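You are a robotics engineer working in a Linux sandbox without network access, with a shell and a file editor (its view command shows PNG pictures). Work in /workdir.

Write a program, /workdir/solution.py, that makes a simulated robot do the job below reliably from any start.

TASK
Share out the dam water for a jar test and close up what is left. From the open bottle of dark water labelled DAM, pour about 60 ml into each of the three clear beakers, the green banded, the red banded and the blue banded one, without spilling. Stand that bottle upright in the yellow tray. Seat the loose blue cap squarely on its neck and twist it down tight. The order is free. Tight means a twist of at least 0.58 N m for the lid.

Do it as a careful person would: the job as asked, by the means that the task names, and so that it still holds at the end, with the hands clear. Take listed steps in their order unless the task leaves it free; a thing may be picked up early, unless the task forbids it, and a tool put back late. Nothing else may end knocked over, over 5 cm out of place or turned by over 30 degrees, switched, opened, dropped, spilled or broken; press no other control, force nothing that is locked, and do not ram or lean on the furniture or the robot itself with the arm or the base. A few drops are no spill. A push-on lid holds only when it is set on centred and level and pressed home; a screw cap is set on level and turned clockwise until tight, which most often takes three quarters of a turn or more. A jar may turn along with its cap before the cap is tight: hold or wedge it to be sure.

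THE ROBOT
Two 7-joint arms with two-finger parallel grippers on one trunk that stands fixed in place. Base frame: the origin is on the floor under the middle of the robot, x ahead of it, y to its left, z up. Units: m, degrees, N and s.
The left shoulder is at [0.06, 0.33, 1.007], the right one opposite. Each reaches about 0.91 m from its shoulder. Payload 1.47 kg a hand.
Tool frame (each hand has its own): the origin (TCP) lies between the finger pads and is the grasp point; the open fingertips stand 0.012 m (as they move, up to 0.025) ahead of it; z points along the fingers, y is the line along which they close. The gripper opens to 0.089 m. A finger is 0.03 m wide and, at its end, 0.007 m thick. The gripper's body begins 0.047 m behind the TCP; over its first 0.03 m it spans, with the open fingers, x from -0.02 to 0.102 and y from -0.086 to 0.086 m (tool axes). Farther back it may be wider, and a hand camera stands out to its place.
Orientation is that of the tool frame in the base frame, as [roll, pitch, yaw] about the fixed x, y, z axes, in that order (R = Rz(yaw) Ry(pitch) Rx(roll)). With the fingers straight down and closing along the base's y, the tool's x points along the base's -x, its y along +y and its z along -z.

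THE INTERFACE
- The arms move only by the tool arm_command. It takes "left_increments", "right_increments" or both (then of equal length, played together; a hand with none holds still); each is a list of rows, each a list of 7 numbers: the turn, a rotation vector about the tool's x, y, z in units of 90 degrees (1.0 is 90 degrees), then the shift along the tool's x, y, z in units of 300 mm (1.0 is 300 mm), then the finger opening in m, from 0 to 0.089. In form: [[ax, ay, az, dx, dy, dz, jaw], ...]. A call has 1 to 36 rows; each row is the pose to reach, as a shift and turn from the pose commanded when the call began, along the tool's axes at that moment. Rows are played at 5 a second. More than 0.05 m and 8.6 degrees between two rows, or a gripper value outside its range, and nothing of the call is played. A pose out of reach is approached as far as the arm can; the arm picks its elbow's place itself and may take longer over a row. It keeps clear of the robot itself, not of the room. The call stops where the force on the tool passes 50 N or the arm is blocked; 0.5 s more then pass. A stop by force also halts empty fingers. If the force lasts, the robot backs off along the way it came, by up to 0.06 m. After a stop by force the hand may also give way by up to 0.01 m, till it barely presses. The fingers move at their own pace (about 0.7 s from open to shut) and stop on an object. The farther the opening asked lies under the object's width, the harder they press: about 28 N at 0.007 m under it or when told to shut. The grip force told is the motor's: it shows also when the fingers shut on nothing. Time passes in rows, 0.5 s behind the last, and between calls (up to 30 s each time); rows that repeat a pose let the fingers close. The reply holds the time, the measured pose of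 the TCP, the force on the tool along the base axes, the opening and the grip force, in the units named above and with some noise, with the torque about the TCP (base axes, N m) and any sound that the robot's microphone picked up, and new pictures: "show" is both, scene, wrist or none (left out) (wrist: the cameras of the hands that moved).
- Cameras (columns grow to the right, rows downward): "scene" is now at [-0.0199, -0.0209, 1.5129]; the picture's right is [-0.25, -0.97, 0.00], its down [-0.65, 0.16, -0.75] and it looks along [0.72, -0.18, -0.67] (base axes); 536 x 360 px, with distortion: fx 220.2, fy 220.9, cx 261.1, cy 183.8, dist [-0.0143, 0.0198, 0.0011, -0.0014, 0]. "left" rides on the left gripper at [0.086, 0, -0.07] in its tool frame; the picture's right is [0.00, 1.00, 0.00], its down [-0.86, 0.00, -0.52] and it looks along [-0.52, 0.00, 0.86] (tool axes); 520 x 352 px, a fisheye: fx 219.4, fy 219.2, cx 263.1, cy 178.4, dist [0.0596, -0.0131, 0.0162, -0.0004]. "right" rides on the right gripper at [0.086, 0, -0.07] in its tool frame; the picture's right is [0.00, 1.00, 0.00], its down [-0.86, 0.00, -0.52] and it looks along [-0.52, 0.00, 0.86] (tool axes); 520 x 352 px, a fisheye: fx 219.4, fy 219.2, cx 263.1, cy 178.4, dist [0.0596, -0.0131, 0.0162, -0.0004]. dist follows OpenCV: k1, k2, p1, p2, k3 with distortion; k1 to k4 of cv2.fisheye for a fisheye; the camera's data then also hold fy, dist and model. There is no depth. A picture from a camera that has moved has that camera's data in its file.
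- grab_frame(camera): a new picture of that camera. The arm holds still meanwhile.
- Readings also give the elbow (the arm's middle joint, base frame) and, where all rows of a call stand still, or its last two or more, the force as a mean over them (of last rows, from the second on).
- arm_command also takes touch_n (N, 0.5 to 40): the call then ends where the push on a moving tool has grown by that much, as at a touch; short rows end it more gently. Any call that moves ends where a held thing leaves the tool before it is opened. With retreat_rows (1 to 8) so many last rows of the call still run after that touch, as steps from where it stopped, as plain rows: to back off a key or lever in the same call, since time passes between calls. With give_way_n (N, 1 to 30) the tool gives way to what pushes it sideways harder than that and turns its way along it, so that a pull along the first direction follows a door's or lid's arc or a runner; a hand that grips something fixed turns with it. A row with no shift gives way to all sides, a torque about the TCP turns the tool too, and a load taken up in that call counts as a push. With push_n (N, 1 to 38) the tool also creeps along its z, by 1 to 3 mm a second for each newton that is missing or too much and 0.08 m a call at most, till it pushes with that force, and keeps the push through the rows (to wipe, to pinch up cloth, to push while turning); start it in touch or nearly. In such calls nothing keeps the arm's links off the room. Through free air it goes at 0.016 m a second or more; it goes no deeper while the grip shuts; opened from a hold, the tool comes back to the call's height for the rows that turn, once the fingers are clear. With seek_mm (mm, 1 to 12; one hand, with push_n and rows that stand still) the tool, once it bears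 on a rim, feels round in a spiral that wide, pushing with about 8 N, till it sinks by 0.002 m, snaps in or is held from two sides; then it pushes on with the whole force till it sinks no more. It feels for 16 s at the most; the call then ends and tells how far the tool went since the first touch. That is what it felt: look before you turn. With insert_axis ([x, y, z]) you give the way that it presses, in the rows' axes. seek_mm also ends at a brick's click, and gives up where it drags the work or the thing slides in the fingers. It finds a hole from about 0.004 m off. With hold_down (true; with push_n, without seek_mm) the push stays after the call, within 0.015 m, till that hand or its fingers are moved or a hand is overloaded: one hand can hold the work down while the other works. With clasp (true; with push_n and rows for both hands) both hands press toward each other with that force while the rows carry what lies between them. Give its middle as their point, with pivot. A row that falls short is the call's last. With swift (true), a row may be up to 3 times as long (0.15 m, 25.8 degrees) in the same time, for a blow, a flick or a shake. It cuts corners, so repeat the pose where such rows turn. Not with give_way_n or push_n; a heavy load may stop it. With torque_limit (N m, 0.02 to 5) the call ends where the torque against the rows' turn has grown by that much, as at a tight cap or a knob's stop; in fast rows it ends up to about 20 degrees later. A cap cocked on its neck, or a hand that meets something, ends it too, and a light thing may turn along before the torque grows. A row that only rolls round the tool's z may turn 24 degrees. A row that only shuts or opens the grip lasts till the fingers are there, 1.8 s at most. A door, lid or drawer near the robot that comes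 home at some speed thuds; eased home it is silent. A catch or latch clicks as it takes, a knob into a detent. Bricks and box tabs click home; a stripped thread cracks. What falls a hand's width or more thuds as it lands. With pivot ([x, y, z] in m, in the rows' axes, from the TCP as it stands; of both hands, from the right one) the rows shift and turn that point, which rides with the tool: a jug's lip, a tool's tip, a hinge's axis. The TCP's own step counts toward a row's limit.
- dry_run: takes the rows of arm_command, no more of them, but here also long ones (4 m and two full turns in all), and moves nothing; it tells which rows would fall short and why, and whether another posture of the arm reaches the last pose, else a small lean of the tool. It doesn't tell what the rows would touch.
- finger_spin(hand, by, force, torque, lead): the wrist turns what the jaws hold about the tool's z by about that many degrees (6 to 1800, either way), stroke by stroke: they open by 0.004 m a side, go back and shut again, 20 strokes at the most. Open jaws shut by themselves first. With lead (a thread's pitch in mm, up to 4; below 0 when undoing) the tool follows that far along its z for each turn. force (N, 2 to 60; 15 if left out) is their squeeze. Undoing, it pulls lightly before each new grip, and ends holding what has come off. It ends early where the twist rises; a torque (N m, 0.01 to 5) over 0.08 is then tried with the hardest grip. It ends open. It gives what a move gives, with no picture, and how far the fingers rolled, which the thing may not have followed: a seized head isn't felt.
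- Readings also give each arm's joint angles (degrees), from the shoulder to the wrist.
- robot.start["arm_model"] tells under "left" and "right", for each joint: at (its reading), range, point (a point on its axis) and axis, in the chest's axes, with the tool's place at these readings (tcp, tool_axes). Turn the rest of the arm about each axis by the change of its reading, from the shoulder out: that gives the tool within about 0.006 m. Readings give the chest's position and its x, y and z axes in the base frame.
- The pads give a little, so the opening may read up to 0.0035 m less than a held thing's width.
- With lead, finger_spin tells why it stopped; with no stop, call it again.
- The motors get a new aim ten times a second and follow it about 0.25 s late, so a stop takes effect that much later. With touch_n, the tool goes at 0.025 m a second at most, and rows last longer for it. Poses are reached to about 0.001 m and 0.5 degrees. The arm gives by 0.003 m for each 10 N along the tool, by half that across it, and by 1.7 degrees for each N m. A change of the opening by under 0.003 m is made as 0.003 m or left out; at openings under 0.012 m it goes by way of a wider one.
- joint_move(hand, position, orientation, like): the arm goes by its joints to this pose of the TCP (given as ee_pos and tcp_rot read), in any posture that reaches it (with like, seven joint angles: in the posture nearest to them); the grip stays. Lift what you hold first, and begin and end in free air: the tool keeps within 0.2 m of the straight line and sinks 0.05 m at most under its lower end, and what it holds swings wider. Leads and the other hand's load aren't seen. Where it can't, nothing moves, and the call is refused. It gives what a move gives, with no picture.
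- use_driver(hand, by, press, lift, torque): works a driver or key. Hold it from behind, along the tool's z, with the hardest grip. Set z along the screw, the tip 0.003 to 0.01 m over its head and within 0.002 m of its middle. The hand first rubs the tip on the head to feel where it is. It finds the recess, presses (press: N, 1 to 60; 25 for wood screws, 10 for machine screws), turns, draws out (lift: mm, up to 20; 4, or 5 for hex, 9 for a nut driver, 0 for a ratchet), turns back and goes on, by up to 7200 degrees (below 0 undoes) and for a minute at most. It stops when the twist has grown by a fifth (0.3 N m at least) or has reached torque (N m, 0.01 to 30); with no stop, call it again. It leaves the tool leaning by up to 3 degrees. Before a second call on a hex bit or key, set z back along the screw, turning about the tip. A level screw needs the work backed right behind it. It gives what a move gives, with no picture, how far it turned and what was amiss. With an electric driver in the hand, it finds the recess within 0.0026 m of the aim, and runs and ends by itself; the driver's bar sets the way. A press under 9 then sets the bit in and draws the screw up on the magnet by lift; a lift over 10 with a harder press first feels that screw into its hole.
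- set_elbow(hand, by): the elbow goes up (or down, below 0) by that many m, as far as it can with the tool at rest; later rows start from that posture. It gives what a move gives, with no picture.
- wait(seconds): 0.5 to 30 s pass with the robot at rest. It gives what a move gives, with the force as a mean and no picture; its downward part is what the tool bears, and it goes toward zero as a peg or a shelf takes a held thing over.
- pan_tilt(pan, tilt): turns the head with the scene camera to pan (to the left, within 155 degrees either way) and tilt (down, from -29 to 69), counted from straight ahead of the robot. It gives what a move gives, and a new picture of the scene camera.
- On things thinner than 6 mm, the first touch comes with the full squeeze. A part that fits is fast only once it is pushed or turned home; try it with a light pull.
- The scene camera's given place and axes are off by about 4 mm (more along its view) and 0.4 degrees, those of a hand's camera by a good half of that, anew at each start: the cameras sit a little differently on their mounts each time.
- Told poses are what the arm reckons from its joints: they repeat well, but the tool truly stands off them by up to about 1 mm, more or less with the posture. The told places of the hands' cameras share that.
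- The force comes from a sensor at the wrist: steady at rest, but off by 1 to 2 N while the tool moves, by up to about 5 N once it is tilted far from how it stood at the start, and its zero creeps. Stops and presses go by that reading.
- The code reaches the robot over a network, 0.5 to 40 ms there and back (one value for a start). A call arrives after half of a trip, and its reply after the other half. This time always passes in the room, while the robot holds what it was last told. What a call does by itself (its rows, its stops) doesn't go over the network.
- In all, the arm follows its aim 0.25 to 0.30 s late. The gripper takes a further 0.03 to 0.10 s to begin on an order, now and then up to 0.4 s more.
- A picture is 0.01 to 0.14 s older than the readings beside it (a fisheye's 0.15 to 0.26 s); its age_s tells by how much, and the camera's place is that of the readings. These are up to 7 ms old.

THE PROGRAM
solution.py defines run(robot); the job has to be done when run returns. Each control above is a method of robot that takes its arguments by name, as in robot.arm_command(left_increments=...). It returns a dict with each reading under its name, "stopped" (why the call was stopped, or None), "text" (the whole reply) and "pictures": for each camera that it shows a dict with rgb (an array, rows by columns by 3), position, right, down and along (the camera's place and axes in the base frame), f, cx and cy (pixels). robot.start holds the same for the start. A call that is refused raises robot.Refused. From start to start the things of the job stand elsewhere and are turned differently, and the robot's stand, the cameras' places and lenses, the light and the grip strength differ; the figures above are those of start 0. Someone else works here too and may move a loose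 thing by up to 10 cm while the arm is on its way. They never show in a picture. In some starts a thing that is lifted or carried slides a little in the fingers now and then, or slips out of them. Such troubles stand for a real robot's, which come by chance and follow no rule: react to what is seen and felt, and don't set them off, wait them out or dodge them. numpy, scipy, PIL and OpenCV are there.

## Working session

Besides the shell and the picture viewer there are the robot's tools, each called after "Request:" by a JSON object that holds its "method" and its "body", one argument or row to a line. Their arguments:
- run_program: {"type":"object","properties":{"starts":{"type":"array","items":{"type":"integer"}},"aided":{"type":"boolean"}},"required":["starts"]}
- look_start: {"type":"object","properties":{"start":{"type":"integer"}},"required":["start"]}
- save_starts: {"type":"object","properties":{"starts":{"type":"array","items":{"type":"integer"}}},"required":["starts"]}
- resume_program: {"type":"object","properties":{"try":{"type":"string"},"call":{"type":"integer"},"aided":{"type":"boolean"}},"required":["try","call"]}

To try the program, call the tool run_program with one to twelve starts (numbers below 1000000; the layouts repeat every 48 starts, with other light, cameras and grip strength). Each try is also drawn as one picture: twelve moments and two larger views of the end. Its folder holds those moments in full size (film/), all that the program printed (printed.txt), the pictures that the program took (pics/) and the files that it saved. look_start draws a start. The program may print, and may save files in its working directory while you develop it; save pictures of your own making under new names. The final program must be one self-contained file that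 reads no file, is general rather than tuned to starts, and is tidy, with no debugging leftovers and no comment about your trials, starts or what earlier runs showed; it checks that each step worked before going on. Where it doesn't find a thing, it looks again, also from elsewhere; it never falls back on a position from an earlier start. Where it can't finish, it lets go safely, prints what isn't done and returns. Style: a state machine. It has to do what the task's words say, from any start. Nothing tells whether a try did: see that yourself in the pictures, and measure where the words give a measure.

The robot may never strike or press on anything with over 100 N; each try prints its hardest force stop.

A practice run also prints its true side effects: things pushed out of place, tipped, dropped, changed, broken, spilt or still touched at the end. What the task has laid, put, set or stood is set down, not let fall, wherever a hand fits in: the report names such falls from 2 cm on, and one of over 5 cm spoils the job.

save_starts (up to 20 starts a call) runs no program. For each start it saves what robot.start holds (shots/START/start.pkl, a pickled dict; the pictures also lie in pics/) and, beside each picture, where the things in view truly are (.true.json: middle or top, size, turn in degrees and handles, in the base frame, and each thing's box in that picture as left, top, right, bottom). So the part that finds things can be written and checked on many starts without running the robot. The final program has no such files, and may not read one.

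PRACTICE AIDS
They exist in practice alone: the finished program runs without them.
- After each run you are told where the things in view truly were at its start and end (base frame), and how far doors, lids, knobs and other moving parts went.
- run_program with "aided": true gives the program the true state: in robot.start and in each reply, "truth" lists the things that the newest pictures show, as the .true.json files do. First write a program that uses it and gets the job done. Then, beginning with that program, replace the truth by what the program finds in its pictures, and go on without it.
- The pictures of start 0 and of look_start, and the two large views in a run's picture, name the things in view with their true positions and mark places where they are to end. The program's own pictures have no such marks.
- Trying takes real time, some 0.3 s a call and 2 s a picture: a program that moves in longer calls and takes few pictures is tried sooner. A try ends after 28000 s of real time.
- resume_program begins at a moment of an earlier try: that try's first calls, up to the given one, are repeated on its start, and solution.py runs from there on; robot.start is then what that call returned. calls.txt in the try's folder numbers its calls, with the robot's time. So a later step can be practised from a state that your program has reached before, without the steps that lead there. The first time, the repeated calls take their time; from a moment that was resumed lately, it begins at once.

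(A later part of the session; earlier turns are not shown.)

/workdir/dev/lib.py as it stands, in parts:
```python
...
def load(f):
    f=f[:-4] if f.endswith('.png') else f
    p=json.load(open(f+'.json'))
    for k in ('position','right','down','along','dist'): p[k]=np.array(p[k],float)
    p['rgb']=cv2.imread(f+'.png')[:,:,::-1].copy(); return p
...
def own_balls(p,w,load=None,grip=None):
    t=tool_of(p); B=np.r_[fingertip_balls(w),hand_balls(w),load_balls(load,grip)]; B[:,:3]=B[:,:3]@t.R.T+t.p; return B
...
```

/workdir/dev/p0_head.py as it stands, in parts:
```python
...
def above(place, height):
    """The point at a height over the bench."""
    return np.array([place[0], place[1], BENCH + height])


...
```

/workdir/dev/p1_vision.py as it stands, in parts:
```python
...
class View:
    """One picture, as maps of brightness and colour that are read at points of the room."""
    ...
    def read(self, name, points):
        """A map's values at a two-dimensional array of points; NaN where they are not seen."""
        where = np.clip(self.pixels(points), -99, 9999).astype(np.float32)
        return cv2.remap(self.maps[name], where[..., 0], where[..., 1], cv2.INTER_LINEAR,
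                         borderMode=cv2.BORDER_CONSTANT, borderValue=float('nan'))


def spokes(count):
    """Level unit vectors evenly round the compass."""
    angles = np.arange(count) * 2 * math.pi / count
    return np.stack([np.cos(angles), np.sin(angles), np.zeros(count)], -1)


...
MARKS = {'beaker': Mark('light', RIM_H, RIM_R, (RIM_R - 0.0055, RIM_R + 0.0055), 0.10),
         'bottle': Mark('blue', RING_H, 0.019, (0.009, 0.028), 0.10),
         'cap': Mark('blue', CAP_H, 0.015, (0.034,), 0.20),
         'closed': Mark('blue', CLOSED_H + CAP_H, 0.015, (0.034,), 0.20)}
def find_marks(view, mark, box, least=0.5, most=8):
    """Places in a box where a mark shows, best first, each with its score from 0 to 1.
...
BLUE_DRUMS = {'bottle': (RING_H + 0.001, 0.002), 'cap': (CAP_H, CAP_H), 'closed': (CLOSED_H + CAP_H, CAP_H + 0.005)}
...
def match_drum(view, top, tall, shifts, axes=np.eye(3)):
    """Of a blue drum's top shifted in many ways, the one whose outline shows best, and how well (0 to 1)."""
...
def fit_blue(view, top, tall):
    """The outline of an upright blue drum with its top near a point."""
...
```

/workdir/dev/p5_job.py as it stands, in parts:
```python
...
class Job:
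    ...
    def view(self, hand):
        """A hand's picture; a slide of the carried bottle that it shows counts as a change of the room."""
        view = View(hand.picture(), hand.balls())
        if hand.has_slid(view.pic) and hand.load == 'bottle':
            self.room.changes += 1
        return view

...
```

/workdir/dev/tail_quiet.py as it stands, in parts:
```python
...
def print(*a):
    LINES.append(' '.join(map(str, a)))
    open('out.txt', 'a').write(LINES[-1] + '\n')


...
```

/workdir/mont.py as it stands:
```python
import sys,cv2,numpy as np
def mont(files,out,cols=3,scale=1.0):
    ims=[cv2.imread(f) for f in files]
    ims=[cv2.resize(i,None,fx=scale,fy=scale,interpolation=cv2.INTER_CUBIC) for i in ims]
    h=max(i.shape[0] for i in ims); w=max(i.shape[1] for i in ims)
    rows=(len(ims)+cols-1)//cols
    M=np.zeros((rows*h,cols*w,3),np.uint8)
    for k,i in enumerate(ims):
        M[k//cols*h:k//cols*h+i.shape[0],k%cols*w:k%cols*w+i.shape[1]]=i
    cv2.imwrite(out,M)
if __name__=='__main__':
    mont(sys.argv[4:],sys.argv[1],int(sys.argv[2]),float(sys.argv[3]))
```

Request:
{"method": "run_program", "body": {
  "starts": [3047,3048,3049,3050,3051,3052,3053,3054,3055,3056,3057,3058]
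}}

```text
start 3047: the program ran to its end; ended at 325 s after 179 calls; force stops 0; side effects: none; picture: runs/050_start3047/film.png
truly, at the start (base frame, m): sample bottle middle [0.748, 0.118, 0.946], turned -142.0 degrees; green banded beaker middle [0.609, -0.251, 0.925], turned -101.0 degrees; red banded beaker middle [0.776, -0.292, 0.925], turned 170.0 degrees; blue banded beaker middle [0.62, -0.062, 0.925], turned -157.0 degrees; yellow fittings tray top [0.688, 0.396, 0.883], turned 20.0 degrees; lid middle [0.63, 0.077, 0.888], turned 0.0 degrees
truly, at the end (base frame, m): sample bottle middle [0.69, 0.403, 0.95], turned -70.0 degrees; green banded beaker middle [0.609, -0.251, 0.925], turned -102.0 degrees; red banded beaker middle [0.776, -0.292, 0.925], turned 170.0 degrees; blue banded beaker middle [0.62, -0.062, 0.925], turned -157.0 degrees; yellow fittings tray top [0.688, 0.396, 0.883], turned 20.0 degrees; lid middle [0.69, 0.403, 1.013], turned -136.0 degrees; fittings tray middle [0.688, 0.396, 0.9], turned 20.0 degrees
truly, parts that move: acidity meter read button slides from 0 (shut) to 3 (open) mm: -0 at the start, -0 to -0 on the way, -0 at the end; turbidity meter power button slides from 0 (shut) to 3 (open) mm: -0 at the start, -0 to -0 on the way, -0 at the end; turbidity meter zero button slides from 0 (shut) to 3 (open) mm: -0 at the start, -0 to -0 on the way, -0 at the end; ball valve handle turns from 0 (shut) to 90 (open) degrees: -0 at the start, -0 to -0 on the way, -0 at the end; pump rollers turns from 0 (shut) to 360 (open) degrees: -0 at the start, -0 to -0 on the way, -0 at the end; dosing pump dose dial turns from 0 (shut) to 120 (open) degrees: -0 at the start, -0 to -0 on the way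, -0 at the end; turbidity meter read button slides from 0 (shut) to 3 (open) mm: -0 at the start, -0 to -0 on the way, -0 at the end; vials drawer slides from 0 (shut) to 368 (open) mm: 0 at the start, 0 to 0 on the way, 0 at the end
survey
take_bottle
pour
  the green beaker has 14 ml
  the green beaker has 58 ml
pour
  the red beaker has 42 ml
  the red beaker has 58 ml
pour
  the blue beaker has 42 ml
  the blue beaker has 60 ml
pour
set_down
take_cap
steady_bottle
seat_cap
tighten
  the cap bears a twist of 0.66 N m
leave_bottle
take_bottle
stand_in_tray
survey
Done.

start 3048: the program ran to its end; ended at 386 s after 224 calls; force stops 0; side effects: none; picture: runs/050_start3048/film.png
truly, at the start (base frame, m): sample bottle middle [0.776, 0.169, 0.946], turned 175.0 degrees; green banded beaker middle [0.765, 0.054, 0.925], turned 166.0 degrees; red banded beaker middle [0.785, -0.292, 0.925], turned -108.0 degrees; blue banded beaker middle [0.702, -0.106, 0.925], turned -114.0 degrees; yellow fittings tray top [0.709, 0.342, 0.883], turned -1.0 degrees
truly, at the end (base frame, m): sample bottle middle [0.7, 0.343, 0.95], turned -175.0 degrees; green banded beaker middle [0.765, 0.054, 0.925], turned 166.0 degrees; red banded beaker middle [0.785, -0.292, 0.925], turned -108.0 degrees; blue banded beaker middle [0.702, -0.106, 0.925], turned -114.0 degrees; yellow fittings tray top [0.709, 0.342, 0.883], turned -1.0 degrees; lid middle [0.7, 0.343, 1.013], turned -69.0 degrees; fittings tray middle [0.709, 0.342, 0.9], turned -1.0 degrees
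truly, parts that move: acidity meter read button slides from 0 (shut) to 3 (open) mm: -0 at the start, -0 to -0 on the way, -0 at the end; acidity meter power button slides from 0 (shut) to 3 (open) mm: -0 at the start, -0 to -0 on the way, -0 at the end; electrode arm slides from 0 (shut) to 90 (open) mm: 0.1 at the start, 0.1 to 0.1 on the way, 0.1 at the end; turbidity meter power button slides from 0 (shut) to 3 (open) mm: -0 at the start, -0 to -0 on the way, -0 at the end; turbidity meter zero button slides from 0 (shut) to 3 (open) mm: -0 at the start, -0 to -0 on the way, -0 at the end; turbidity meter read button slides from 0 (shut) to 3 (open) mm: -0 at the start, -0 to -0 on the way, -0 at the end; ball valve handle turns from 0 (shut) to 90 (open) degrees: -0 at the start, -0 to -0 on the way, -0 at the end; pump rollers turns from 0 (shut) to 360 (open) degrees: -0 at the start, -0 to -0 on the way, -0 at the end
survey
take_bottle
pour
  the green beaker has 14 ml
  the green beaker has 53 ml
  the green beaker has 62 ml
pour
set_down
take_bottle
pour
  the bottle has slid by 4 mm
pour
  the bottle has slid by 2 mm
pour
  the red beaker has 38 ml
  the red beaker has 60 ml
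pour
  the bottle has slid by 5 mm
pour
  the blue beaker has 43 ml
  the blue beaker has 58 ml
pour
set_down
  the bottle has slid by 2 mm
set_down
take_cap
steady_bottle
seat_cap
tighten
  the cap bears a twist of 0.70 N m
leave_bottle
take_bottle
stand_in_tray
survey
Done.

start 3049: the program ran to its end; ended at 333 s after 191 calls; force stops 0; side effects: none; picture: runs/050_start3049/film.png
truly, at the start (base frame, m): sample bottle middle [0.736, 0.295, 0.946], turned -91.0 degrees; green banded beaker middle [0.607, 0.035, 0.925], turned 139.0 degrees; red banded beaker middle [0.753, -0.107, 0.925], turned 158.0 degrees; blue banded beaker middle [0.602, 0.178, 0.925], turned 172.0 degrees; yellow fittings tray top [0.69, 0.584, 0.883], turned -102.0 degrees
truly, at the end (base frame, m): sample bottle middle [0.693, 0.602, 0.95], turned -7.0 degrees; green banded beaker middle [0.607, 0.035, 0.925], turned 139.0 degrees; red banded beaker middle [0.753, -0.107, 0.925], turned 158.0 degrees; blue banded beaker middle [0.602, 0.178, 0.925], turned 172.0 degrees; yellow fittings tray top [0.69, 0.584, 0.883], turned -102.0 degrees; lid middle [0.693, 0.602, 1.013], turned -100.0 degrees
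truly, parts that move: acidity meter power button slides from 0 (shut) to 3 (open) mm: -0 at the start, -0 to -0 on the way, -0 at the end; acidity meter read button slides from 0 (shut) to 3 (open) mm: -0 at the start, -0 to -0 on the way, -0 at the end; vials drawer slides from 0 (shut) to 368 (open) mm: 0 at the start, 0 to 0 on the way, 0 at the end; acidity meter cal button slides from 0 (shut) to 3 (open) mm: -0 at the start, -0 to -0 on the way, -0 at the end; electrode arm slides from 0 (shut) to 90 (open) mm: 0.1 at the start, 0.1 to 0.1 on the way, 0.1 at the end; turbidity meter power button slides from 0 (shut) to 3 (open) mm: -0 at the start, -0 to -0 on the way, -0 at the end; turbidity meter zero button slides from 0 (shut) to 3 (open) mm: -0 at the start, -0 to -0 on the way, -0 at the end; turbidity meter read button slides from 0 (shut) to 3 (open) mm: -0 at the start, -0 to -0 on the way, -0 at the end
survey
take_bottle
pour
  the green beaker has 26 ml
  the green beaker has 44 ml
  the green beaker has 52 ml
  the green beaker has 61 ml
pour
  the red beaker has 40 ml
  the red beaker has 57 ml
pour
  the blue beaker has 43 ml
  the blue beaker has 63 ml
pour
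set_down
take_cap
steady_bottle
seat_cap
tighten
  the cap bears a twist of 0.88 N m
leave_bottle
take_bottle
stand_in_tray
survey
Done.

start 3050: the program ran to its end; ended at 325 s after 184 calls; force stops 0; side effects: none; picture: runs/050_start3050/film.png
truly, at the start (base frame, m): sample bottle middle [0.709, -0.041, 0.946], turned 143.0 degrees; green banded beaker middle [0.793, -0.194, 0.925], turned -14.0 degrees; red banded beaker middle [0.767, -0.461, 0.925], turned 83.0 degrees; blue banded beaker middle [0.653, -0.207, 0.925], turned -17.0 degrees; yellow fittings tray top [0.69, 0.181, 0.883], turned 87.0 degrees
truly, at the end (base frame, m): sample bottle middle [0.684, 0.186, 0.95], turned 161.0 degrees; green banded beaker middle [0.793, -0.194, 0.925], turned -15.0 degrees; red banded beaker middle [0.767, -0.461, 0.925], turned 83.0 degrees; blue banded beaker middle [0.653, -0.207, 0.925], turned -17.0 degrees; yellow fittings tray top [0.69, 0.181, 0.883], turned 87.0 degrees; lid middle [0.684, 0.186, 1.013], turned 151.0 degrees; fittings tray middle [0.69, 0.181, 0.9], turned 87.0 degrees
truly, parts that move: ball valve handle turns from 0 (shut) to 90 (open) degrees: -0 at the start, -0 to -0 on the way, -0 at the end; turbidity meter read button slides from 0 (shut) to 3 (open) mm: -0 at the start, -0 to -0 on the way, -0 at the end; pump rollers turns from 0 (shut) to 360 (open) degrees: -0 at the start, -0 to -0 on the way, -0 at the end; dosing pump dose dial turns from 0 (shut) to 120 (open) degrees: -0 at the start, -0 to -0 on the way, -0 at the end; elbows drawer slides from 0 (shut) to 368 (open) mm: 0 at the start, 0 to 0 on the way, 0 at the end; turbidity meter zero button slides from 0 (shut)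 to 3 (open) mm: -0 at the start, -0 to -0 on the way, -0 at the end; turbidity meter power button slides from 0 (shut) to 3 (open) mm: -0 at the start, -0 to -0 on the way, -0 at the end
survey
take_bottle
pour
  the red beaker has 12 ml
  the red beaker has 59 ml
pour
  the green beaker has 40 ml
  the green beaker has 53 ml
  the green beaker has 64 ml
pour
  the blue beaker has 39 ml
  the blue beaker has 61 ml
pour
set_down
take_cap
steady_bottle
seat_cap
tighten
  the cap bears a twist of 0.64 N m
leave_bottle
take_bottle
stand_in_tray
survey
Done.

start 3051: the program ran to its end; ended at 347 s after 199 calls; force stops 0; side effects: none; picture: runs/050_start3051/film.png
truly, at the start (base frame, m): sample bottle middle [0.713, -0.144, 0.946], turned -15.0 degrees; green banded beaker middle [0.605, -0.205, 0.925], turned 4.0 degrees; red banded beaker middle [0.704, -0.47, 0.925], turned -50.0 degrees; blue banded beaker middle [0.59, -0.51, 0.925], turned -40.0 degrees; yellow fittings tray top [0.706, 0.214, 0.883], turned 107.0 degrees
truly, at the end (base frame, m): sample bottle middle [0.71, 0.214, 0.95], turned 67.0 degrees; green banded beaker middle [0.605, -0.205, 0.925], turned 4.0 degrees; red banded beaker middle [0.704, -0.47, 0.925], turned -50.0 degrees; blue banded beaker middle [0.59, -0.51, 0.925], turned -40.0 degrees; yellow fittings tray top [0.706, 0.214, 0.883], turned 107.0 degrees; lid middle [0.71, 0.214, 1.013], turned 51.0 degrees; fittings tray middle [0.706, 0.214, 0.9], turned 107.0 degrees
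truly, parts that move: turbidity meter power button slides from 0 (shut) to 3 (open) mm: -0 at the start, -0 to -0 on the way, -0 at the end; turbidity meter zero button slides from 0 (shut) to 3 (open) mm: -0 at the start, -0 to -0 on the way, -0 at the end; turbidity meter read button slides from 0 (shut) to 3 (open) mm: -0 at the start, -0 to -0 on the way, -0 at the end; ball valve handle turns from 0 (shut) to 90 (open) degrees: -0 at the start, -0 to -0 on the way, -0 at the end; elbows drawer slides from 0 (shut) to 368 (open) mm: 0 at the start, 0 to 0 on the way, 0 at the end; pump rollers turns from 0 (shut) to 360 (open) degrees: -0 at the start, -0 to -0 on the way, -0 at the end; dosing pump dose dial turns from 0 (shut) to 120 (open) degrees: -0 at the start, -0 to -0 on the way, -0 at the end; acidity meter read button slides from 0 (shut) to 3 (open) mm: -0 at the start, -0 to -0 on the way, -0 at the end
survey
take_bottle
pour
  the green beaker has 12 ml
  the green beaker has 56 ml
pour
set_down
take_bottle
pour
  the blue beaker has 37 ml
  the blue beaker has 62 ml
pour
  the red beaker has 40 ml
  the red beaker has 58 ml
pour
set_down
take_cap
steady_bottle
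seat_cap
tighten
  the cap bears a twist of 0.86 N m
leave_bottle
take_bottle
stand_in_tray
survey
Done.

start 3052: the program ran to its end; ended at 309 s after 177 calls; force stops 0; side effects: none; picture: runs/050_start3052/film.png
truly, at the start (base frame, m): sample bottle middle [0.689, -0.149, 0.946], turned 144.0 degrees; green banded beaker middle [0.793, -0.186, 0.925], turned -164.0 degrees; red banded beaker middle [0.708, -0.442, 0.925], turned 104.0 degrees; blue banded beaker middle [0.777, -0.31, 0.925], turned -59.0 degrees; yellow fittings tray top [0.735, 0.176, 0.883], turned 132.0 degrees
truly, at the end (base frame, m): sample bottle middle [0.731, 0.177, 0.95], turned -147.0 degrees; green banded beaker middle [0.793, -0.186, 0.925], turned -164.0 degrees; red banded beaker middle [0.708, -0.442, 0.925], turned 104.0 degrees; blue banded beaker middle [0.777, -0.31, 0.925], turned -59.0 degrees; yellow fittings tray top [0.735, 0.176, 0.883], turned 132.0 degrees; lid middle [0.731, 0.177, 1.013], turned -173.0 degrees; fittings tray middle [0.735, 0.176, 0.9], turned 132.0 degrees
truly, parts that move: ball valve handle turns from 0 (shut) to 90 (open) degrees: -0 at the start, -0 to -0 on the way, -0 at the end; turbidity meter read button slides from 0 (shut) to 3 (open) mm: -0 at the start, -0 to -0 on the way, -0 at the end; elbows drawer slides from 0 (shut) to 368 (open) mm: 0 at the start, 0 to 0 on the way, 0 at the end; pump rollers turns from 0 (shut) to 360 (open) degrees: -0 at the start, -0 to -0 on the way, -0 at the end; dosing pump dose dial turns from 0 (shut) to 120 (open) degrees: -0 at the start, -0 to -0 on the way, -0 at the end; turbidity meter zero button slides from 0 (shut) to 3 (open) mm: -0 at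 the start, -0 to -0 on the way, -0 at the end; turbidity meter power button slides from 0 (shut) to 3 (open) mm: -0 at the start, -0 to -0 on the way, -0 at the end; acidity meter read button slides from 0 (shut) to 3 (open) mm: -0 at the start, -0 to -0 on the way, -0 at the end
survey
take_bottle
pour
  the blue beaker has 12 ml
  the blue beaker has 58 ml
pour
  the green beaker has 41 ml
  the green beaker has 56 ml
pour
  the red beaker has 39 ml
  the red beaker has 62 ml
pour
set_down
take_cap
steady_bottle
seat_cap
tighten
  the cap bears a twist of 0.86 N m
leave_bottle
take_bottle
stand_in_tray
survey
Done.

start 3053: the program ran to its end; ended at 317 s after 181 calls; force stops 0; side effects: none; picture: runs/050_start3053/film.png
truly, at the start (base frame, m): sample bottle middle [0.768, 0.24, 0.946], turned 132.0 degrees; green banded beaker middle [0.654, 0.036, 0.925], turned 110.0 degrees; red banded beaker middle [0.68, -0.261, 0.925], turned -7.0 degrees; blue banded beaker middle [0.625, -0.129, 0.925], turned -20.0 degrees; yellow fittings tray top [0.642, 0.521, 0.883], turned -90.0 degrees
truly, at the end (base frame, m): sample bottle middle [0.644, 0.528, 0.95], turned 162.0 degrees; green banded beaker middle [0.654, 0.036, 0.925], turned 110.0 degrees; red banded beaker middle [0.68, -0.261, 0.925], turned -7.0 degrees; blue banded beaker middle [0.625, -0.129, 0.925], turned -20.0 degrees; yellow fittings tray top [0.642, 0.521, 0.883], turned -90.0 degrees; lid middle [0.644, 0.528, 1.013], turned 114.0 degrees; fittings tray middle [0.642, 0.521, 0.9], turned -90.0 degrees
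truly, parts that move: turbidity meter power button slides from 0 (shut) to 3 (open) mm: -0 at the start, -0 to -0 on the way, -0 at the end; acidity meter read button slides from 0 (shut) to 3 (open) mm: -0 at the start, -0 to -0 on the way, -0 at the end; acidity meter power button slides from 0 (shut) to 3 (open) mm: -0 at the start, -0 to -0 on the way, -0 at the end; ball valve handle turns from 0 (shut) to 90 (open) degrees: -0 at the start, -0 to -0 on the way, -0 at the end; turbidity meter read button slides from 0 (shut) to 3 (open) mm: -0 at the start, -0 to -0 on the way, -0 at the end; turbidity meter zero button slides from 0 (shut) to 3 (open) mm: -0 at the start, -0 to -0 on the way, -0 at the end; pump rollers turns from 0 (shut) to 360 (open) degrees: -0 at the start, -0 to -0 on the way, -0 at the end; dosing pump dose dial turns from 0 (shut) to 120 (open) degrees: -0 at the start, -0 to -0 on the way, -0 at the end
survey
take_bottle
pour
  the red beaker has 12 ml
  the red beaker has 58 ml
pour
  the green beaker has 37 ml
  the green beaker has 60 ml
pour
  the blue beaker has 38 ml
  the blue beaker has 56 ml
pour
set_down
take_cap
steady_bottle
seat_cap
tighten
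  the cap bears a twist of 0.86 N m
leave_bottle
take_bottle
stand_in_tray
survey
Done.

start 3054: the program ran to its end; ended at 318 s after 182 calls; force stops 0; side effects: none; picture: runs/050_start3054/film.png
truly, at the start (base frame, m): sample bottle middle [0.648, -0.171, 0.946], turned 72.0 degrees; green banded beaker middle [0.766, -0.183, 0.925], turned -70.0 degrees; red banded beaker middle [0.781, -0.331, 0.925], turned 12.0 degrees; blue banded beaker middle [0.63, -0.413, 0.925], turned -160.0 degrees; yellow fittings tray top [0.666, 0.219, 0.883], turned 130.0 degrees; lid middle [0.63, -0.071, 0.888], turned 0.0 degrees
truly, at the end (base frame, m): sample bottle middle [0.671, 0.217, 0.95], turned 81.0 degrees; green banded beaker middle [0.766, -0.183, 0.925], turned -70.0 degrees; red banded beaker middle [0.781, -0.331, 0.925], turned 12.0 degrees; blue banded beaker middle [0.63, -0.413, 0.925], turned -160.0 degrees; yellow fittings tray top [0.666, 0.219, 0.883], turned 130.0 degrees; lid middle [0.671, 0.217, 1.013], turned 139.0 degrees; fittings tray middle [0.666, 0.219, 0.9], turned 130.0 degrees
truly, parts that move: ball valve handle turns from 0 (shut) to 90 (open) degrees: -0 at the start, -0 to -0 on the way, -0 at the end; elbows drawer slides from 0 (shut) to 368 (open) mm: 0 at the start, 0 to 0 on the way, 0 at the end; pump rollers turns from 0 (shut) to 360 (open) degrees: -0 at the start, -0 to -0 on the way, -0 at the end; dosing pump dose dial turns from 0 (shut) to 120 (open) degrees: -0 at the start, -0 to -0 on the way, -0 at the end; turbidity meter read button slides from 0 (shut) to 3 (open) mm: -0 at the start, -0 to -0 on the way, -0 at the end; turbidity meter zero button slides from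 0 (shut) to 3 (open) mm: -0 at the start, -0 to -0 on the way, -0 at the end; acidity meter read button slides from 0 (shut) to 3 (open) mm: -0 at the start, -0 to -0 on the way, -0 at the end; turbidity meter power button slides from 0 (shut) to 3 (open) mm: -0 at the start, -0 to -0 on the way, -0 at the end
survey
take_bottle
pour
  the red beaker has 12 ml
  the red beaker has 55 ml
  the red beaker has 60 ml
pour
  the green beaker has 42 ml
  the green beaker has 67 ml
pour
  the blue beaker has 36 ml
  the blue beaker has 57 ml
pour
set_down
take_cap
steady_bottle
seat_cap
tighten
  the cap bears a twist of 0.68 N m
leave_bottle
take_bottle
stand_in_tray
survey
Done.

start 3055: the program ran to its end; ended at 321 s after 193 calls; force stops 0; side effects: none; picture: runs/050_start3055/film.png
truly, at the start (base frame, m): sample bottle middle [0.591, 0.375, 0.946], turned -135.0 degrees; green banded beaker middle [0.785, 0.047, 0.925], turned 48.0 degrees; red banded beaker middle [0.667, -0.3, 0.925], turned -144.0 degrees; blue banded beaker middle [0.659, 0.063, 0.925], turned -2.0 degrees; yellow fittings tray top [0.696, 0.603, 0.883], turned -162.0 degrees
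truly, at the end (base frame, m): sample bottle middle [0.704, 0.612, 0.95], turned -136.0 degrees; green banded beaker middle [0.785, 0.047, 0.925], turned 49.0 degrees; red banded beaker middle [0.667, -0.3, 0.925], turned -144.0 degrees; blue banded beaker middle [0.659, 0.063, 0.925], turned -2.0 degrees; yellow fittings tray top [0.696, 0.603, 0.883], turned -162.0 degrees; lid middle [0.704, 0.612, 1.013], turned 9.0 degrees
truly, parts that move: vials drawer slides from 0 (shut) to 368 (open) mm: 0 at the start, 0 to 0 on the way, 0 at the end; ball valve handle turns from 0 (shut) to 90 (open) degrees: -0 at the start, -0 to -0 on the way, -0 at the end; elbows drawer slides from 0 (shut) to 368 (open) mm: 0 at the start, 0 to 0 on the way, 0 at the end; pump rollers turns from 0 (shut) to 360 (open) degrees: -0 at the start, -0 to -0 on the way, -0 at the end; dosing pump dose dial turns from 0 (shut) to 120 (open) degrees: -0 at the start, -0 to -0 on the way, -0 at the end; turbidity meter lid turns from 0 (shut) to 100 (open) degrees: -0 at the start, -0 to -0 on the way, -0 at the end; turbidity meter read button slides from 0 (shut) to 3 (open) mm: -0 at the start, -0 to -0 on the way, -0 at the end; turbidity meter zero button slides from 0 (shut) to 3 (open) mm: -0 at the start, -0 to -0 on the way, -0 at the end
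survey
take_bottle
pour
  the red beaker has 12 ml
  the red beaker has 53 ml
  the red beaker has 59 ml
pour
  the green beaker has 40 ml
  the green beaker has 62 ml
pour
  the blue beaker has 42 ml
  the blue beaker has 56 ml
  the blue beaker has 59 ml
pour
set_down
take_cap
steady_bottle
seat_cap
tighten
  the cap bears a twist of 0.79 N m
leave_bottle
take_bottle
stand_in_tray
survey
Done.

start 3056: the program ran to its end; ended at 317 s after 179 calls; force stops 0; side effects: none; picture: runs/050_start3056/film.png
truly, at the start (base frame, m): sample bottle middle [0.769, 0.24, 0.946], turned 1.0 degrees; green banded beaker middle [0.728, 0.066, 0.925], turned -19.0 degrees; red banded beaker middle [0.671, -0.079, 0.925], turned -8.0 degrees; blue banded beaker middle [0.595, 0.102, 0.925], turned 101.0 degrees; yellow fittings tray top [0.682, 0.46, 0.883], turned 161.0 degrees
truly, at the end (base frame, m): sample bottle middle [0.674, 0.47, 0.95], turned 0.0 degrees; green banded beaker middle [0.728, 0.066, 0.925], turned -19.0 degrees; red banded beaker middle [0.671, -0.079, 0.925], turned -8.0 degrees; blue banded beaker middle [0.595, 0.102, 0.925], turned 100.0 degrees; yellow fittings tray top [0.682, 0.46, 0.883], turned 161.0 degrees; lid middle [0.674, 0.47, 1.013], turned -114.0 degrees; fittings tray middle [0.682, 0.46, 0.9], turned 161.0 degrees
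truly, parts that move: acidity meter read button slides from 0 (shut) to 3 (open) mm: -0 at the start, -0 to -0 on the way, -0 at the end; acidity meter power button slides from 0 (shut) to 3 (open) mm: -0 at the start, -0 to -0 on the way, -0 at the end; vials drawer slides from 0 (shut) to 368 (open) mm: 0 at the start, 0 to 0 on the way, 0 at the end; turbidity meter power button slides from 0 (shut) to 3 (open) mm: -0 at the start, -0 to -0 on the way, -0 at the end; turbidity meter zero button slides from 0 (shut) to 3 (open) mm: -0 at the start, -0 to -0 on the way, -0 at the end; turbidity meter read button slides from 0 (shut) to 3 (open) mm: -0 at the start, -0 to -0 on the way, -0 at the end; ball valve handle turns from 0 (shut) to 90 (open) degrees: -0 at the start, -0 to -0 on the way, -0 at the end; turbidity meter lid turns from 0 (shut) to 100 (open) degrees: -0 at the start, -0 to -0 on the way, -0 at the end
survey
take_bottle
pour
  the red beaker has 14 ml
  the red beaker has 58 ml
pour
  the blue beaker has 35 ml
  the blue beaker has 60 ml
pour
  the green beaker has 44 ml
  the green beaker has 61 ml
pour
set_down
take_cap
steady_bottle
seat_cap
  the cap has slid by 7 mm
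tighten
  the cap bears a twist of 0.88 N m
leave_bottle
take_bottle
stand_in_tray
survey
Done.

start 3057: the program ran to its end; ended at 596 s after 379 calls; force stops 0; side effects: none; picture: runs/050_start3057/film.png
truly, at the start (base frame, m): sample bottle middle [0.831, 0.179, 0.946], turned 138.0 degrees; green banded beaker middle [0.829, 0.045, 0.925], turned -86.0 degrees; red banded beaker middle [0.808, -0.275, 0.925], turned -74.0 degrees; blue banded beaker middle [0.731, -0.169, 0.925], turned -117.0 degrees; yellow fittings tray top [0.762, 0.472, 0.883], turned 103.0 degrees
truly, at the end (base frame, m): sample bottle middle [0.772, 0.476, 0.95], turned -86.0 degrees; green banded beaker middle [0.829, 0.045, 0.925], turned -86.0 degrees; red banded beaker middle [0.808, -0.275, 0.925], turned -74.0 degrees; blue banded beaker middle [0.731, -0.169, 0.925], turned -117.0 degrees; yellow fittings tray top [0.762, 0.472, 0.883], turned 103.0 degrees; lid middle [0.772, 0.476, 1.013], turned 43.0 degrees
truly, parts that move: acidity meter read button slides from 0 (shut) to 3 (open) mm: -0 at the start, -0 to -0 on the way, -0 at the end; electrode arm slides from 0 (shut) to 90 (open) mm: 0.1 at the start, 0.1 to 0.1 on the way, 0.1 at the end; turbidity meter power button slides from 0 (shut) to 3 (open) mm: -0 at the start, -0 to -0 on the way, -0 at the end; turbidity meter zero button slides from 0 (shut) to 3 (open) mm: -0 at the start, -0 to -0 on the way, -0 at the end; ball valve handle turns from 0 (shut) to 90 (open) degrees: -0 at the start, -0 to -0 on the way, -0 at the end; pump rollers turns from 0 (shut) to 360 (open) degrees: -0 at the start, -0 to -0 on the way, -0 at the end; dosing pump dose dial turns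 from 0 (shut) to 120 (open) degrees: -0 at the start, -0 to -0 on the way, -0 at the end; turbidity meter read button slides from 0 (shut) to 3 (open) mm: -0 at the start, -0 to -0 on the way, -0 at the end
survey
take_bottle
pour
set_down
take_bottle
pour
pour
  the red beaker has 12 ml
  the red beaker has 58 ml
pour
  the bottle has slid by 3 mm
pour
  the bottle has slid by 7 mm
pour
  the bottle has slid by 5 mm
pour
  the bottle has slid too far and has to be gripped anew
recover
survey
take_bottle
pour
  the bottle has left the left hand
recover
survey
take_bottle
  the bottle is not in sight
recover
survey
take_bottle
pour
  the green beaker has 32 ml
  the bottle has slid by 10 mm
pour
  the blue beaker has 38 ml
  the blue beaker has 57 ml
pour
  the bottle has slid by 8 mm
pour
  the bottle has slid too far and has to be gripped anew
recover
survey
take_bottle
  the bottle has slid by 2 mm
pour
  the green beaker has 60 ml
pour
set_down
take_cap
steady_bottle
seat_cap
  the cap has slid by 3 mm
seat_cap
tighten
tighten
  the cap bears a twist of 0.70 N m
leave_bottle
take_bottle
  the bottle has left the left hand
recover
survey
take_bottle
stand_in_tray
survey
Done.

start 3058: the program ran to its end; ended at 333 s after 193 calls; force stops 0; side effects: none; picture: runs/050_start3058/film.png
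truly, at the start (base frame, m): sample bottle middle [0.785, -0.002, 0.946], turned -155.0 degrees; green banded beaker middle [0.802, -0.247, 0.925], turned 173.0 degrees; red banded beaker middle [0.698, -0.504, 0.925], turned -117.0 degrees; blue banded beaker middle [0.828, -0.365, 0.925], turned -20.0 degrees; yellow fittings tray top [0.704, 0.232, 0.883], turned -89.0 degrees
truly, at the end (base frame, m): sample bottle middle [0.7, 0.229, 0.95], turned -65.0 degrees; green banded beaker middle [0.802, -0.247, 0.925], turned 173.0 degrees; red banded beaker middle [0.698, -0.504, 0.925], turned -117.0 degrees; blue banded beaker middle [0.828, -0.365, 0.925], turned -20.0 degrees; yellow fittings tray top [0.704, 0.232, 0.883], turned -89.0 degrees; lid middle [0.7, 0.229, 1.013], turned -77.0 degrees; fittings tray middle [0.704, 0.232, 0.9], turned -89.0 degrees
truly, parts that move: ball valve handle turns from 0 (shut) to 90 (open) degrees: -0 at the start, -0 to -0 on the way, -0 at the end; turbidity meter zero button slides from 0 (shut) to 3 (open) mm: -0 at the start, -0 to -0 on the way, -0 at the end; turbidity meter power button slides from 0 (shut) to 3 (open) mm: -0 at the start, -0 to -0 on the way, -0 at the end; pump rollers turns from 0 (shut) to 360 (open) degrees: -0 at the start, -0 to -0 on the way, -0 at the end; turbidity meter read button slides from 0 (shut) to 3 (open) mm: -0 at the start, -0 to -0 on the way, -0 at the end; dosing pump dose dial turns from 0 (shut) to 120 (open) degrees: -0 at the start, -0 to -0 on the way, -0 at the end; elbows drawer slides from 0 (shut) to 368 (open) mm: 0 at the start, 0 to 0 on the way, 0 at the end; acidity meter read button slides from 0 (shut) to 3 (open) mm: -0 at the start, -0 to -0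 on the way, -0 at the end
survey
take_bottle
pour
  the blue beaker has 13 ml
  the blue beaker has 60 ml
pour
  the bottle has slid by 2 mm
pour
  the green beaker has 45 ml
  the green beaker has 56 ml
pour
  the bottle has slid by 3 mm
pour
  the red beaker has 42 ml
  the red beaker has 60 ml
pour
set_down
  the bottle has slid by 5 mm
set_down
take_cap
steady_bottle
seat_cap
tighten
  the cap bears a twist of 0.69 N m
leave_bottle
take_bottle
stand_in_tray
  the bottle has slid by 2 mm
stand_in_tray
survey
Done.
```

```bash
cd /workdir/dev; cat t_end.py; python3 t_end.py /tmp/end.png ../runs/050_start*; ls ../runs/050_start3057 ../runs/050_start3057/film
```

```text
"""close-ups of the three beakers and the bottle in the last survey pictures of runs"""
from lib import *
rows=[]
for run in sys.argv[2:]:
    s=int(run.split('start')[-1]); T=truth(s%48); P=[load(f) for f in sorted(glob.glob(run+'/pics/*.png'))[-2:]]; tiles=[]
    for name in (*BEAKERS,'tray'):
        c=above(T[name],.05 if name=='tray' else .04); p=min(P,key=lambda p:np.linalg.norm(p['position']-c)); u,v=View(p).pixels(c)
        half=(.125 if name=='tray' else .066)*p['f']/np.linalg.norm(p['position']-c); k=75/half
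        tiles.append(cv2.warpAffine(p['rgb'][:,:,::-1],np.array([[k,0,75-k*u],[0,k,75-k*v]]),(150,150),flags=cv2.INTER_CUBIC))
    im=np.hstack(tiles); cv2.putText(im,str(s),(2,13),0,.5,(0,255,255)); rows.append(cv2.copyMakeBorder(im,0,4,0,10,0))
if len(rows)%2: rows.append(rows[0]*0)
cv2.imwrite(sys.argv[1],np.vstack([np.hstack(rows[k:k+2]) for k in range(0,len(rows),2)]))
../runs/050_start3057:
calls.txt
film
film.png
pics
printed.txt
solution.py

../runs/050_start3057/film:
00_0s.png
01_26s.png
02_56s.png
03_86s.png
04_113s.png
05_144s.png
06_198s.png
07_253s.png
08_320s.png
09_397s.png
10_490s.png
11_596s.png
```

View /tmp/end.png

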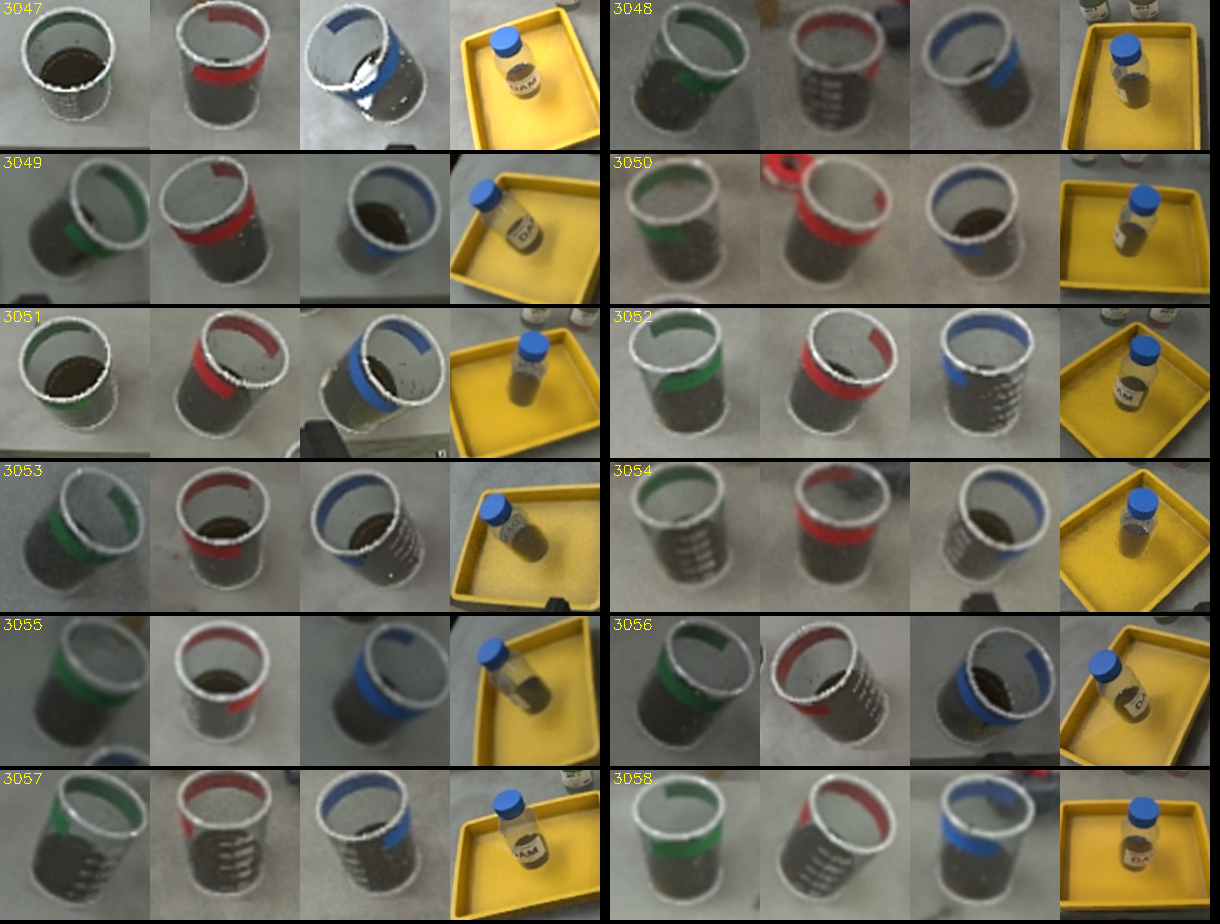

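View /workdir/runs/050_start3057/film.png

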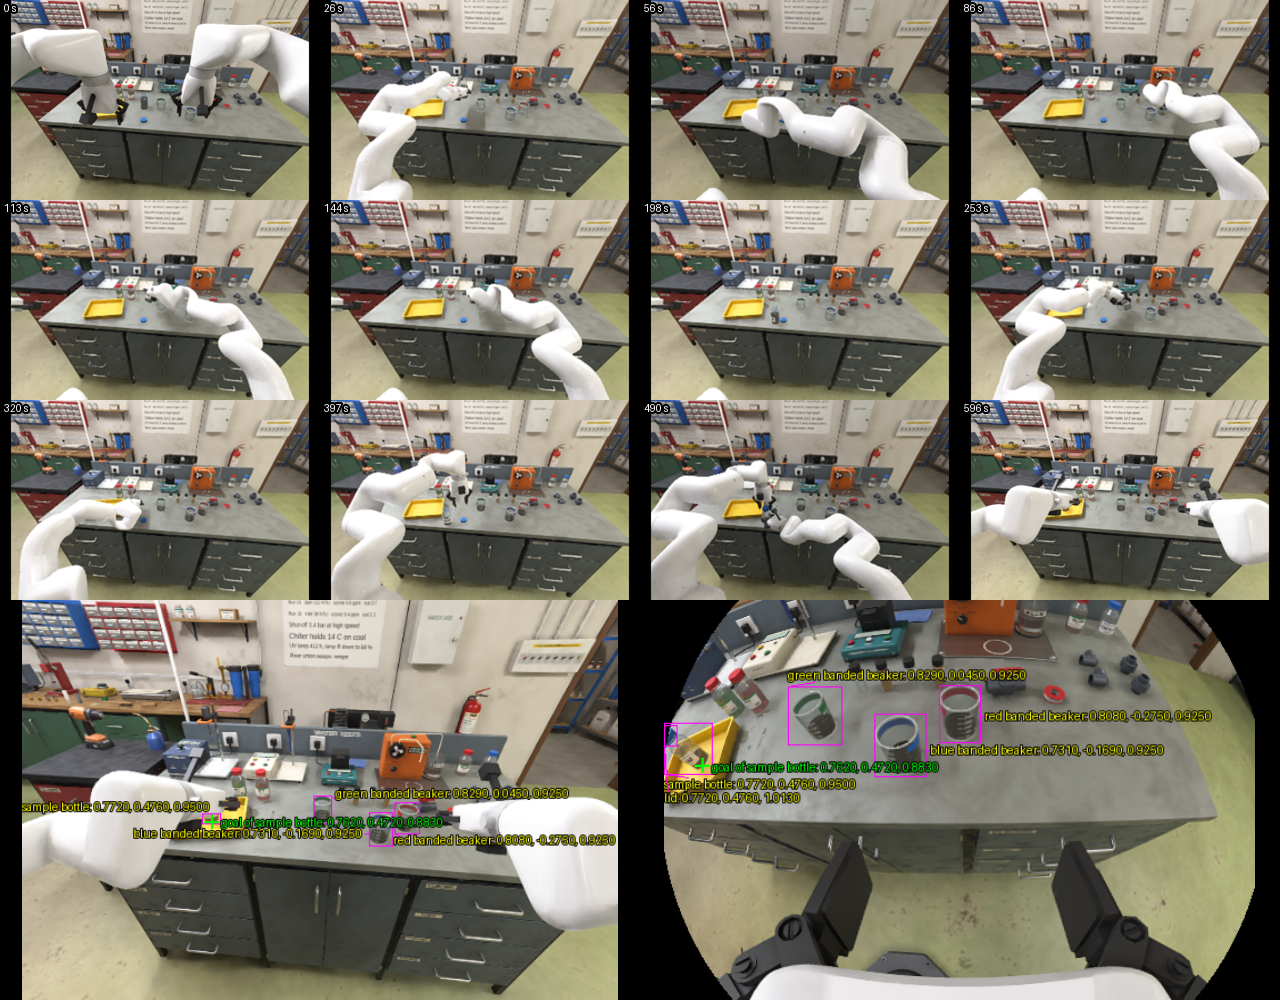

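```bash
cd /workdir/runs/050_start3057; sed -n 1,380p calls.txt | cut -c1-110 | awk 'NR>=95 && NR<=165'; ls pics | grep png | tr '\n' ' '
```

```text
95 140.7 s arm_command
96 141.9 s arm_command
97 142.6 s dry_run
98 143.5 s arm_command
99 143.5 s grab_frame
100 146.9 s arm_command
101 146.9 s grab_frame
102 148.7 s arm_command
103 155.6 s arm_command
104 157.1 s arm_command
105 159.2 s arm_command
106 159.2 s grab_frame
107 163.2 s joint_move
108 165.8 s joint_move
109 168.4 s joint_move
110 168.4 s grab_frame
111 168.4 s grab_frame
112 172.8 s joint_move
113 175.4 s joint_move
114 175.4 s grab_frame
115 175.9 s dry_run
116 176.8 s arm_command
117 176.8 s grab_frame
118 178.9 s arm_command
119 178.9 s grab_frame
120 181.3 s arm_command
121 181.3 s grab_frame
122 183.3 s arm_command
123 183.3 s grab_frame
124 185.6 s arm_command
125 185.6 s grab_frame
126 186.2 s dry_run
127 186.5 s dry_run
128 188.1 s arm_command
129 189.2 s arm_command
130 190.8 s arm_command
131 192.0 s arm_command
132 193.5 s arm_command
133 197.9 s joint_move
134 200.4 s joint_move
135 203.0 s joint_move
136 203.0 s grab_frame
137 203.0 s grab_frame
138 207.4 s joint_move
139 210.8 s joint_move
140 210.8 s grab_frame
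141 211.3 s dry_run
142 212.3 s arm_command
143 212.3 s grab_frame
144 213.8 s arm_command
145 214.9 s arm_command
146 216.5 s arm_command
147 218.9 s joint_move
148 221.5 s joint_move
149 224.8 s joint_move
150 224.8 s grab_frame
151 224.9 s grab_frame
152 229.3 s joint_move
153 232.7 s joint_move
154 232.7 s grab_frame
155 233.1 s dry_run
156 234.1 s arm_command
157 234.1 s grab_frame
158 236.2 s arm_command
159 236.2 s grab_frame
160 238.6 s arm_command
161 238.6 s grab_frame
162 240.6 s arm_command
163 240.6 s grab_frame
164 242.9 s arm_command
165 242.9 s grab_frame
000_left.png 000_right.png 000_scene.png 004_right.png 005_left.png 009_left.png 012_left.png 014_left.png 017_left.png 019_left.png 021_left.png 027_left.png 030_left.png 036_left.png 040_right.png 044_right.png 046_right.png 048_right.png 051_right.png 053_right.png 059_right.png 066_right.png 069_right.png 077_right.png 084_right.png 092_right.png 095_right.png 102_right.png 108_right.png 112_right.png 119_right.png 121_right.png 127_right.png 132_right.png 133_left.png 137_left.png 140_left.png 142_left.png 144_left.png 146_left.png 149_left.png 161_right.png 162_left.png 166_left.png 169_left.png 177_right.png 178_left.png 181_left.png 184_left.png 186_left.png 189_left.png 191_left.png 193_left.png 197_left.png 201_left.png 207_left.png 214_left.png 217_left.png 224_left.png 230_left.png 236_left.png 241_left.png 247_left.png 251_right.png 252_left.png 256_left.png 259_left.png 261_left.png 263_left.png 265_left.png 267_left.png 270_left.png 274_left.png 280_left.png 286_left.png 288_left.png 293_left.png 295_left.png 300_left.png 302_left.png 306_left.png 310_right.png 314_right.png 316_right.png 318_right.png 322_left.png 326_left.png 328_left.png 334_left.png 339_left.png 342_left.png 345_left.png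 347_left.png 372_left.png 376_left.png 378_left.png 380_left.png 382_left.png 393_right.png 394_left.png 397_left.png 400_left.png 402_left.png 404_left.png 406_left.png 409_left.png 412_left.png 414_left.png 419_left.png 422_right.png 423_left.png 
```

```bash
cd /workdir/runs/050_start3057/pics; python3 /workdir/mont.py /tmp/a.png 3 0.8 146_left.png 149_left.png 162_left.png 166_left.png 169_left.png 178_left.png 181_left.png 184_left.png 382_left.png
```

```text
(no output)
```

View /tmp/a.png

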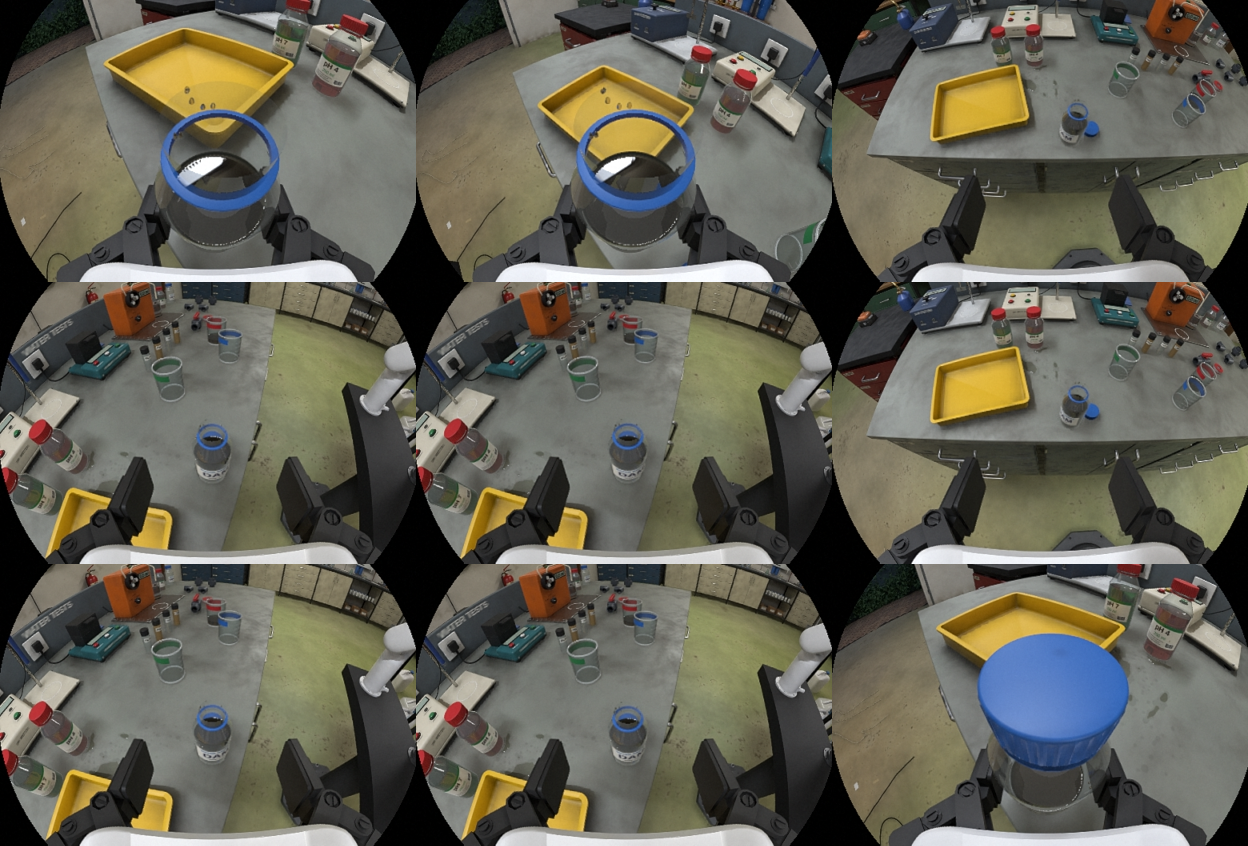

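```bash
cd /workdir/dev; cat > t_x.py <<'E'
from lib import *
R='/workdir/runs/050_start3057/pics/'
tiles=[]
for n in ('166_left','169_left','181_left','184_left'):
    p=load(R+n); view=View(p,own_balls(p,0.089)); box=(0.6,0.9,-.8,.8); kind='bottle'
    height, tall = BLUE_DRUMS[kind]
    shifts = np.mgrid[-18:19:1.5, -18:19:1.5, 0:1].reshape(3, -1).T / 1000
    for place, sc in find_marks(view, MARKS[kind], box, least=0.2, most=3):
        top, score = match_drum(view, above(place, height), tall, shifts)
        o = fit_blue(view, top, tall)
        middle = view.read('blue', o.centre + spokes(12) * np.array([0.003, 0.009])[:, None, None])
        print(n,place,round(sc,2),'match',round(score,2),'r',round(o.radius,4),'sup',round(o.support,2),'solid',(middle>.12).mean())
    tiles.append(cv2.resize(p['rgb'][160:260,215:315,::-1],None,fx=3,fy=3,interpolation=cv2.INTER_CUBIC))
t2=[cv2.resize(load(R+n)['rgb'][60:200,200:400,::-1],None,fx=3,fy=3,interpolation=cv2.INTER_CUBIC) for n in ('005_left','423_left')]
cv2.imwrite('/tmp/a.png',np.vstack([np.hstack(tiles),np.hstack(t2)]))
E
python3 t_x.py
```

```text
166_left [0.658 0.212] 0.75 match 1.0 r 0.0211 sup 1.0 solid 0.7083333333333334
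166_left [ 0.71  -0.096] 0.34 match 0.38 r 0.0234 sup 0.33 solid 1.0
166_left [ 0.732 -0.046] 0.31 match 0.39 r 0.027 sup 0.28 solid 0.16666666666666666
169_left [0.658 0.212] 0.76 match 1.0 r 0.0211 sup 1.0 solid 0.75
169_left [ 0.71  -0.096] 0.37 match 0.37 r 0.0208 sup 0.4 solid 1.0
169_left [ 0.734 -0.048] 0.32 match 0.41 r 0.0273 sup 0.31 solid 0.16666666666666666
181_left [0.658 0.212] 0.77 match 1.0 r 0.0211 sup 1.0 solid 0.7083333333333334
181_left [ 0.71  -0.096] 0.36 match 0.36 r 0.023 sup 0.26 solid 1.0
181_left [ 0.732 -0.046] 0.31 match 0.4 r 0.0269 sup 0.31 solid 0.16666666666666666
184_left [0.658 0.212] 0.73 match 1.0 r 0.0211 sup 1.0 solid 0.6666666666666666
184_left [ 0.71  -0.096] 0.35 match 0.38 r 0.0221 sup 0.33 solid 1.0
184_left [ 0.734 -0.05 ] 0.3 match 0.4 r 0.0271 sup 0.29 solid 0.16666666666666666
```

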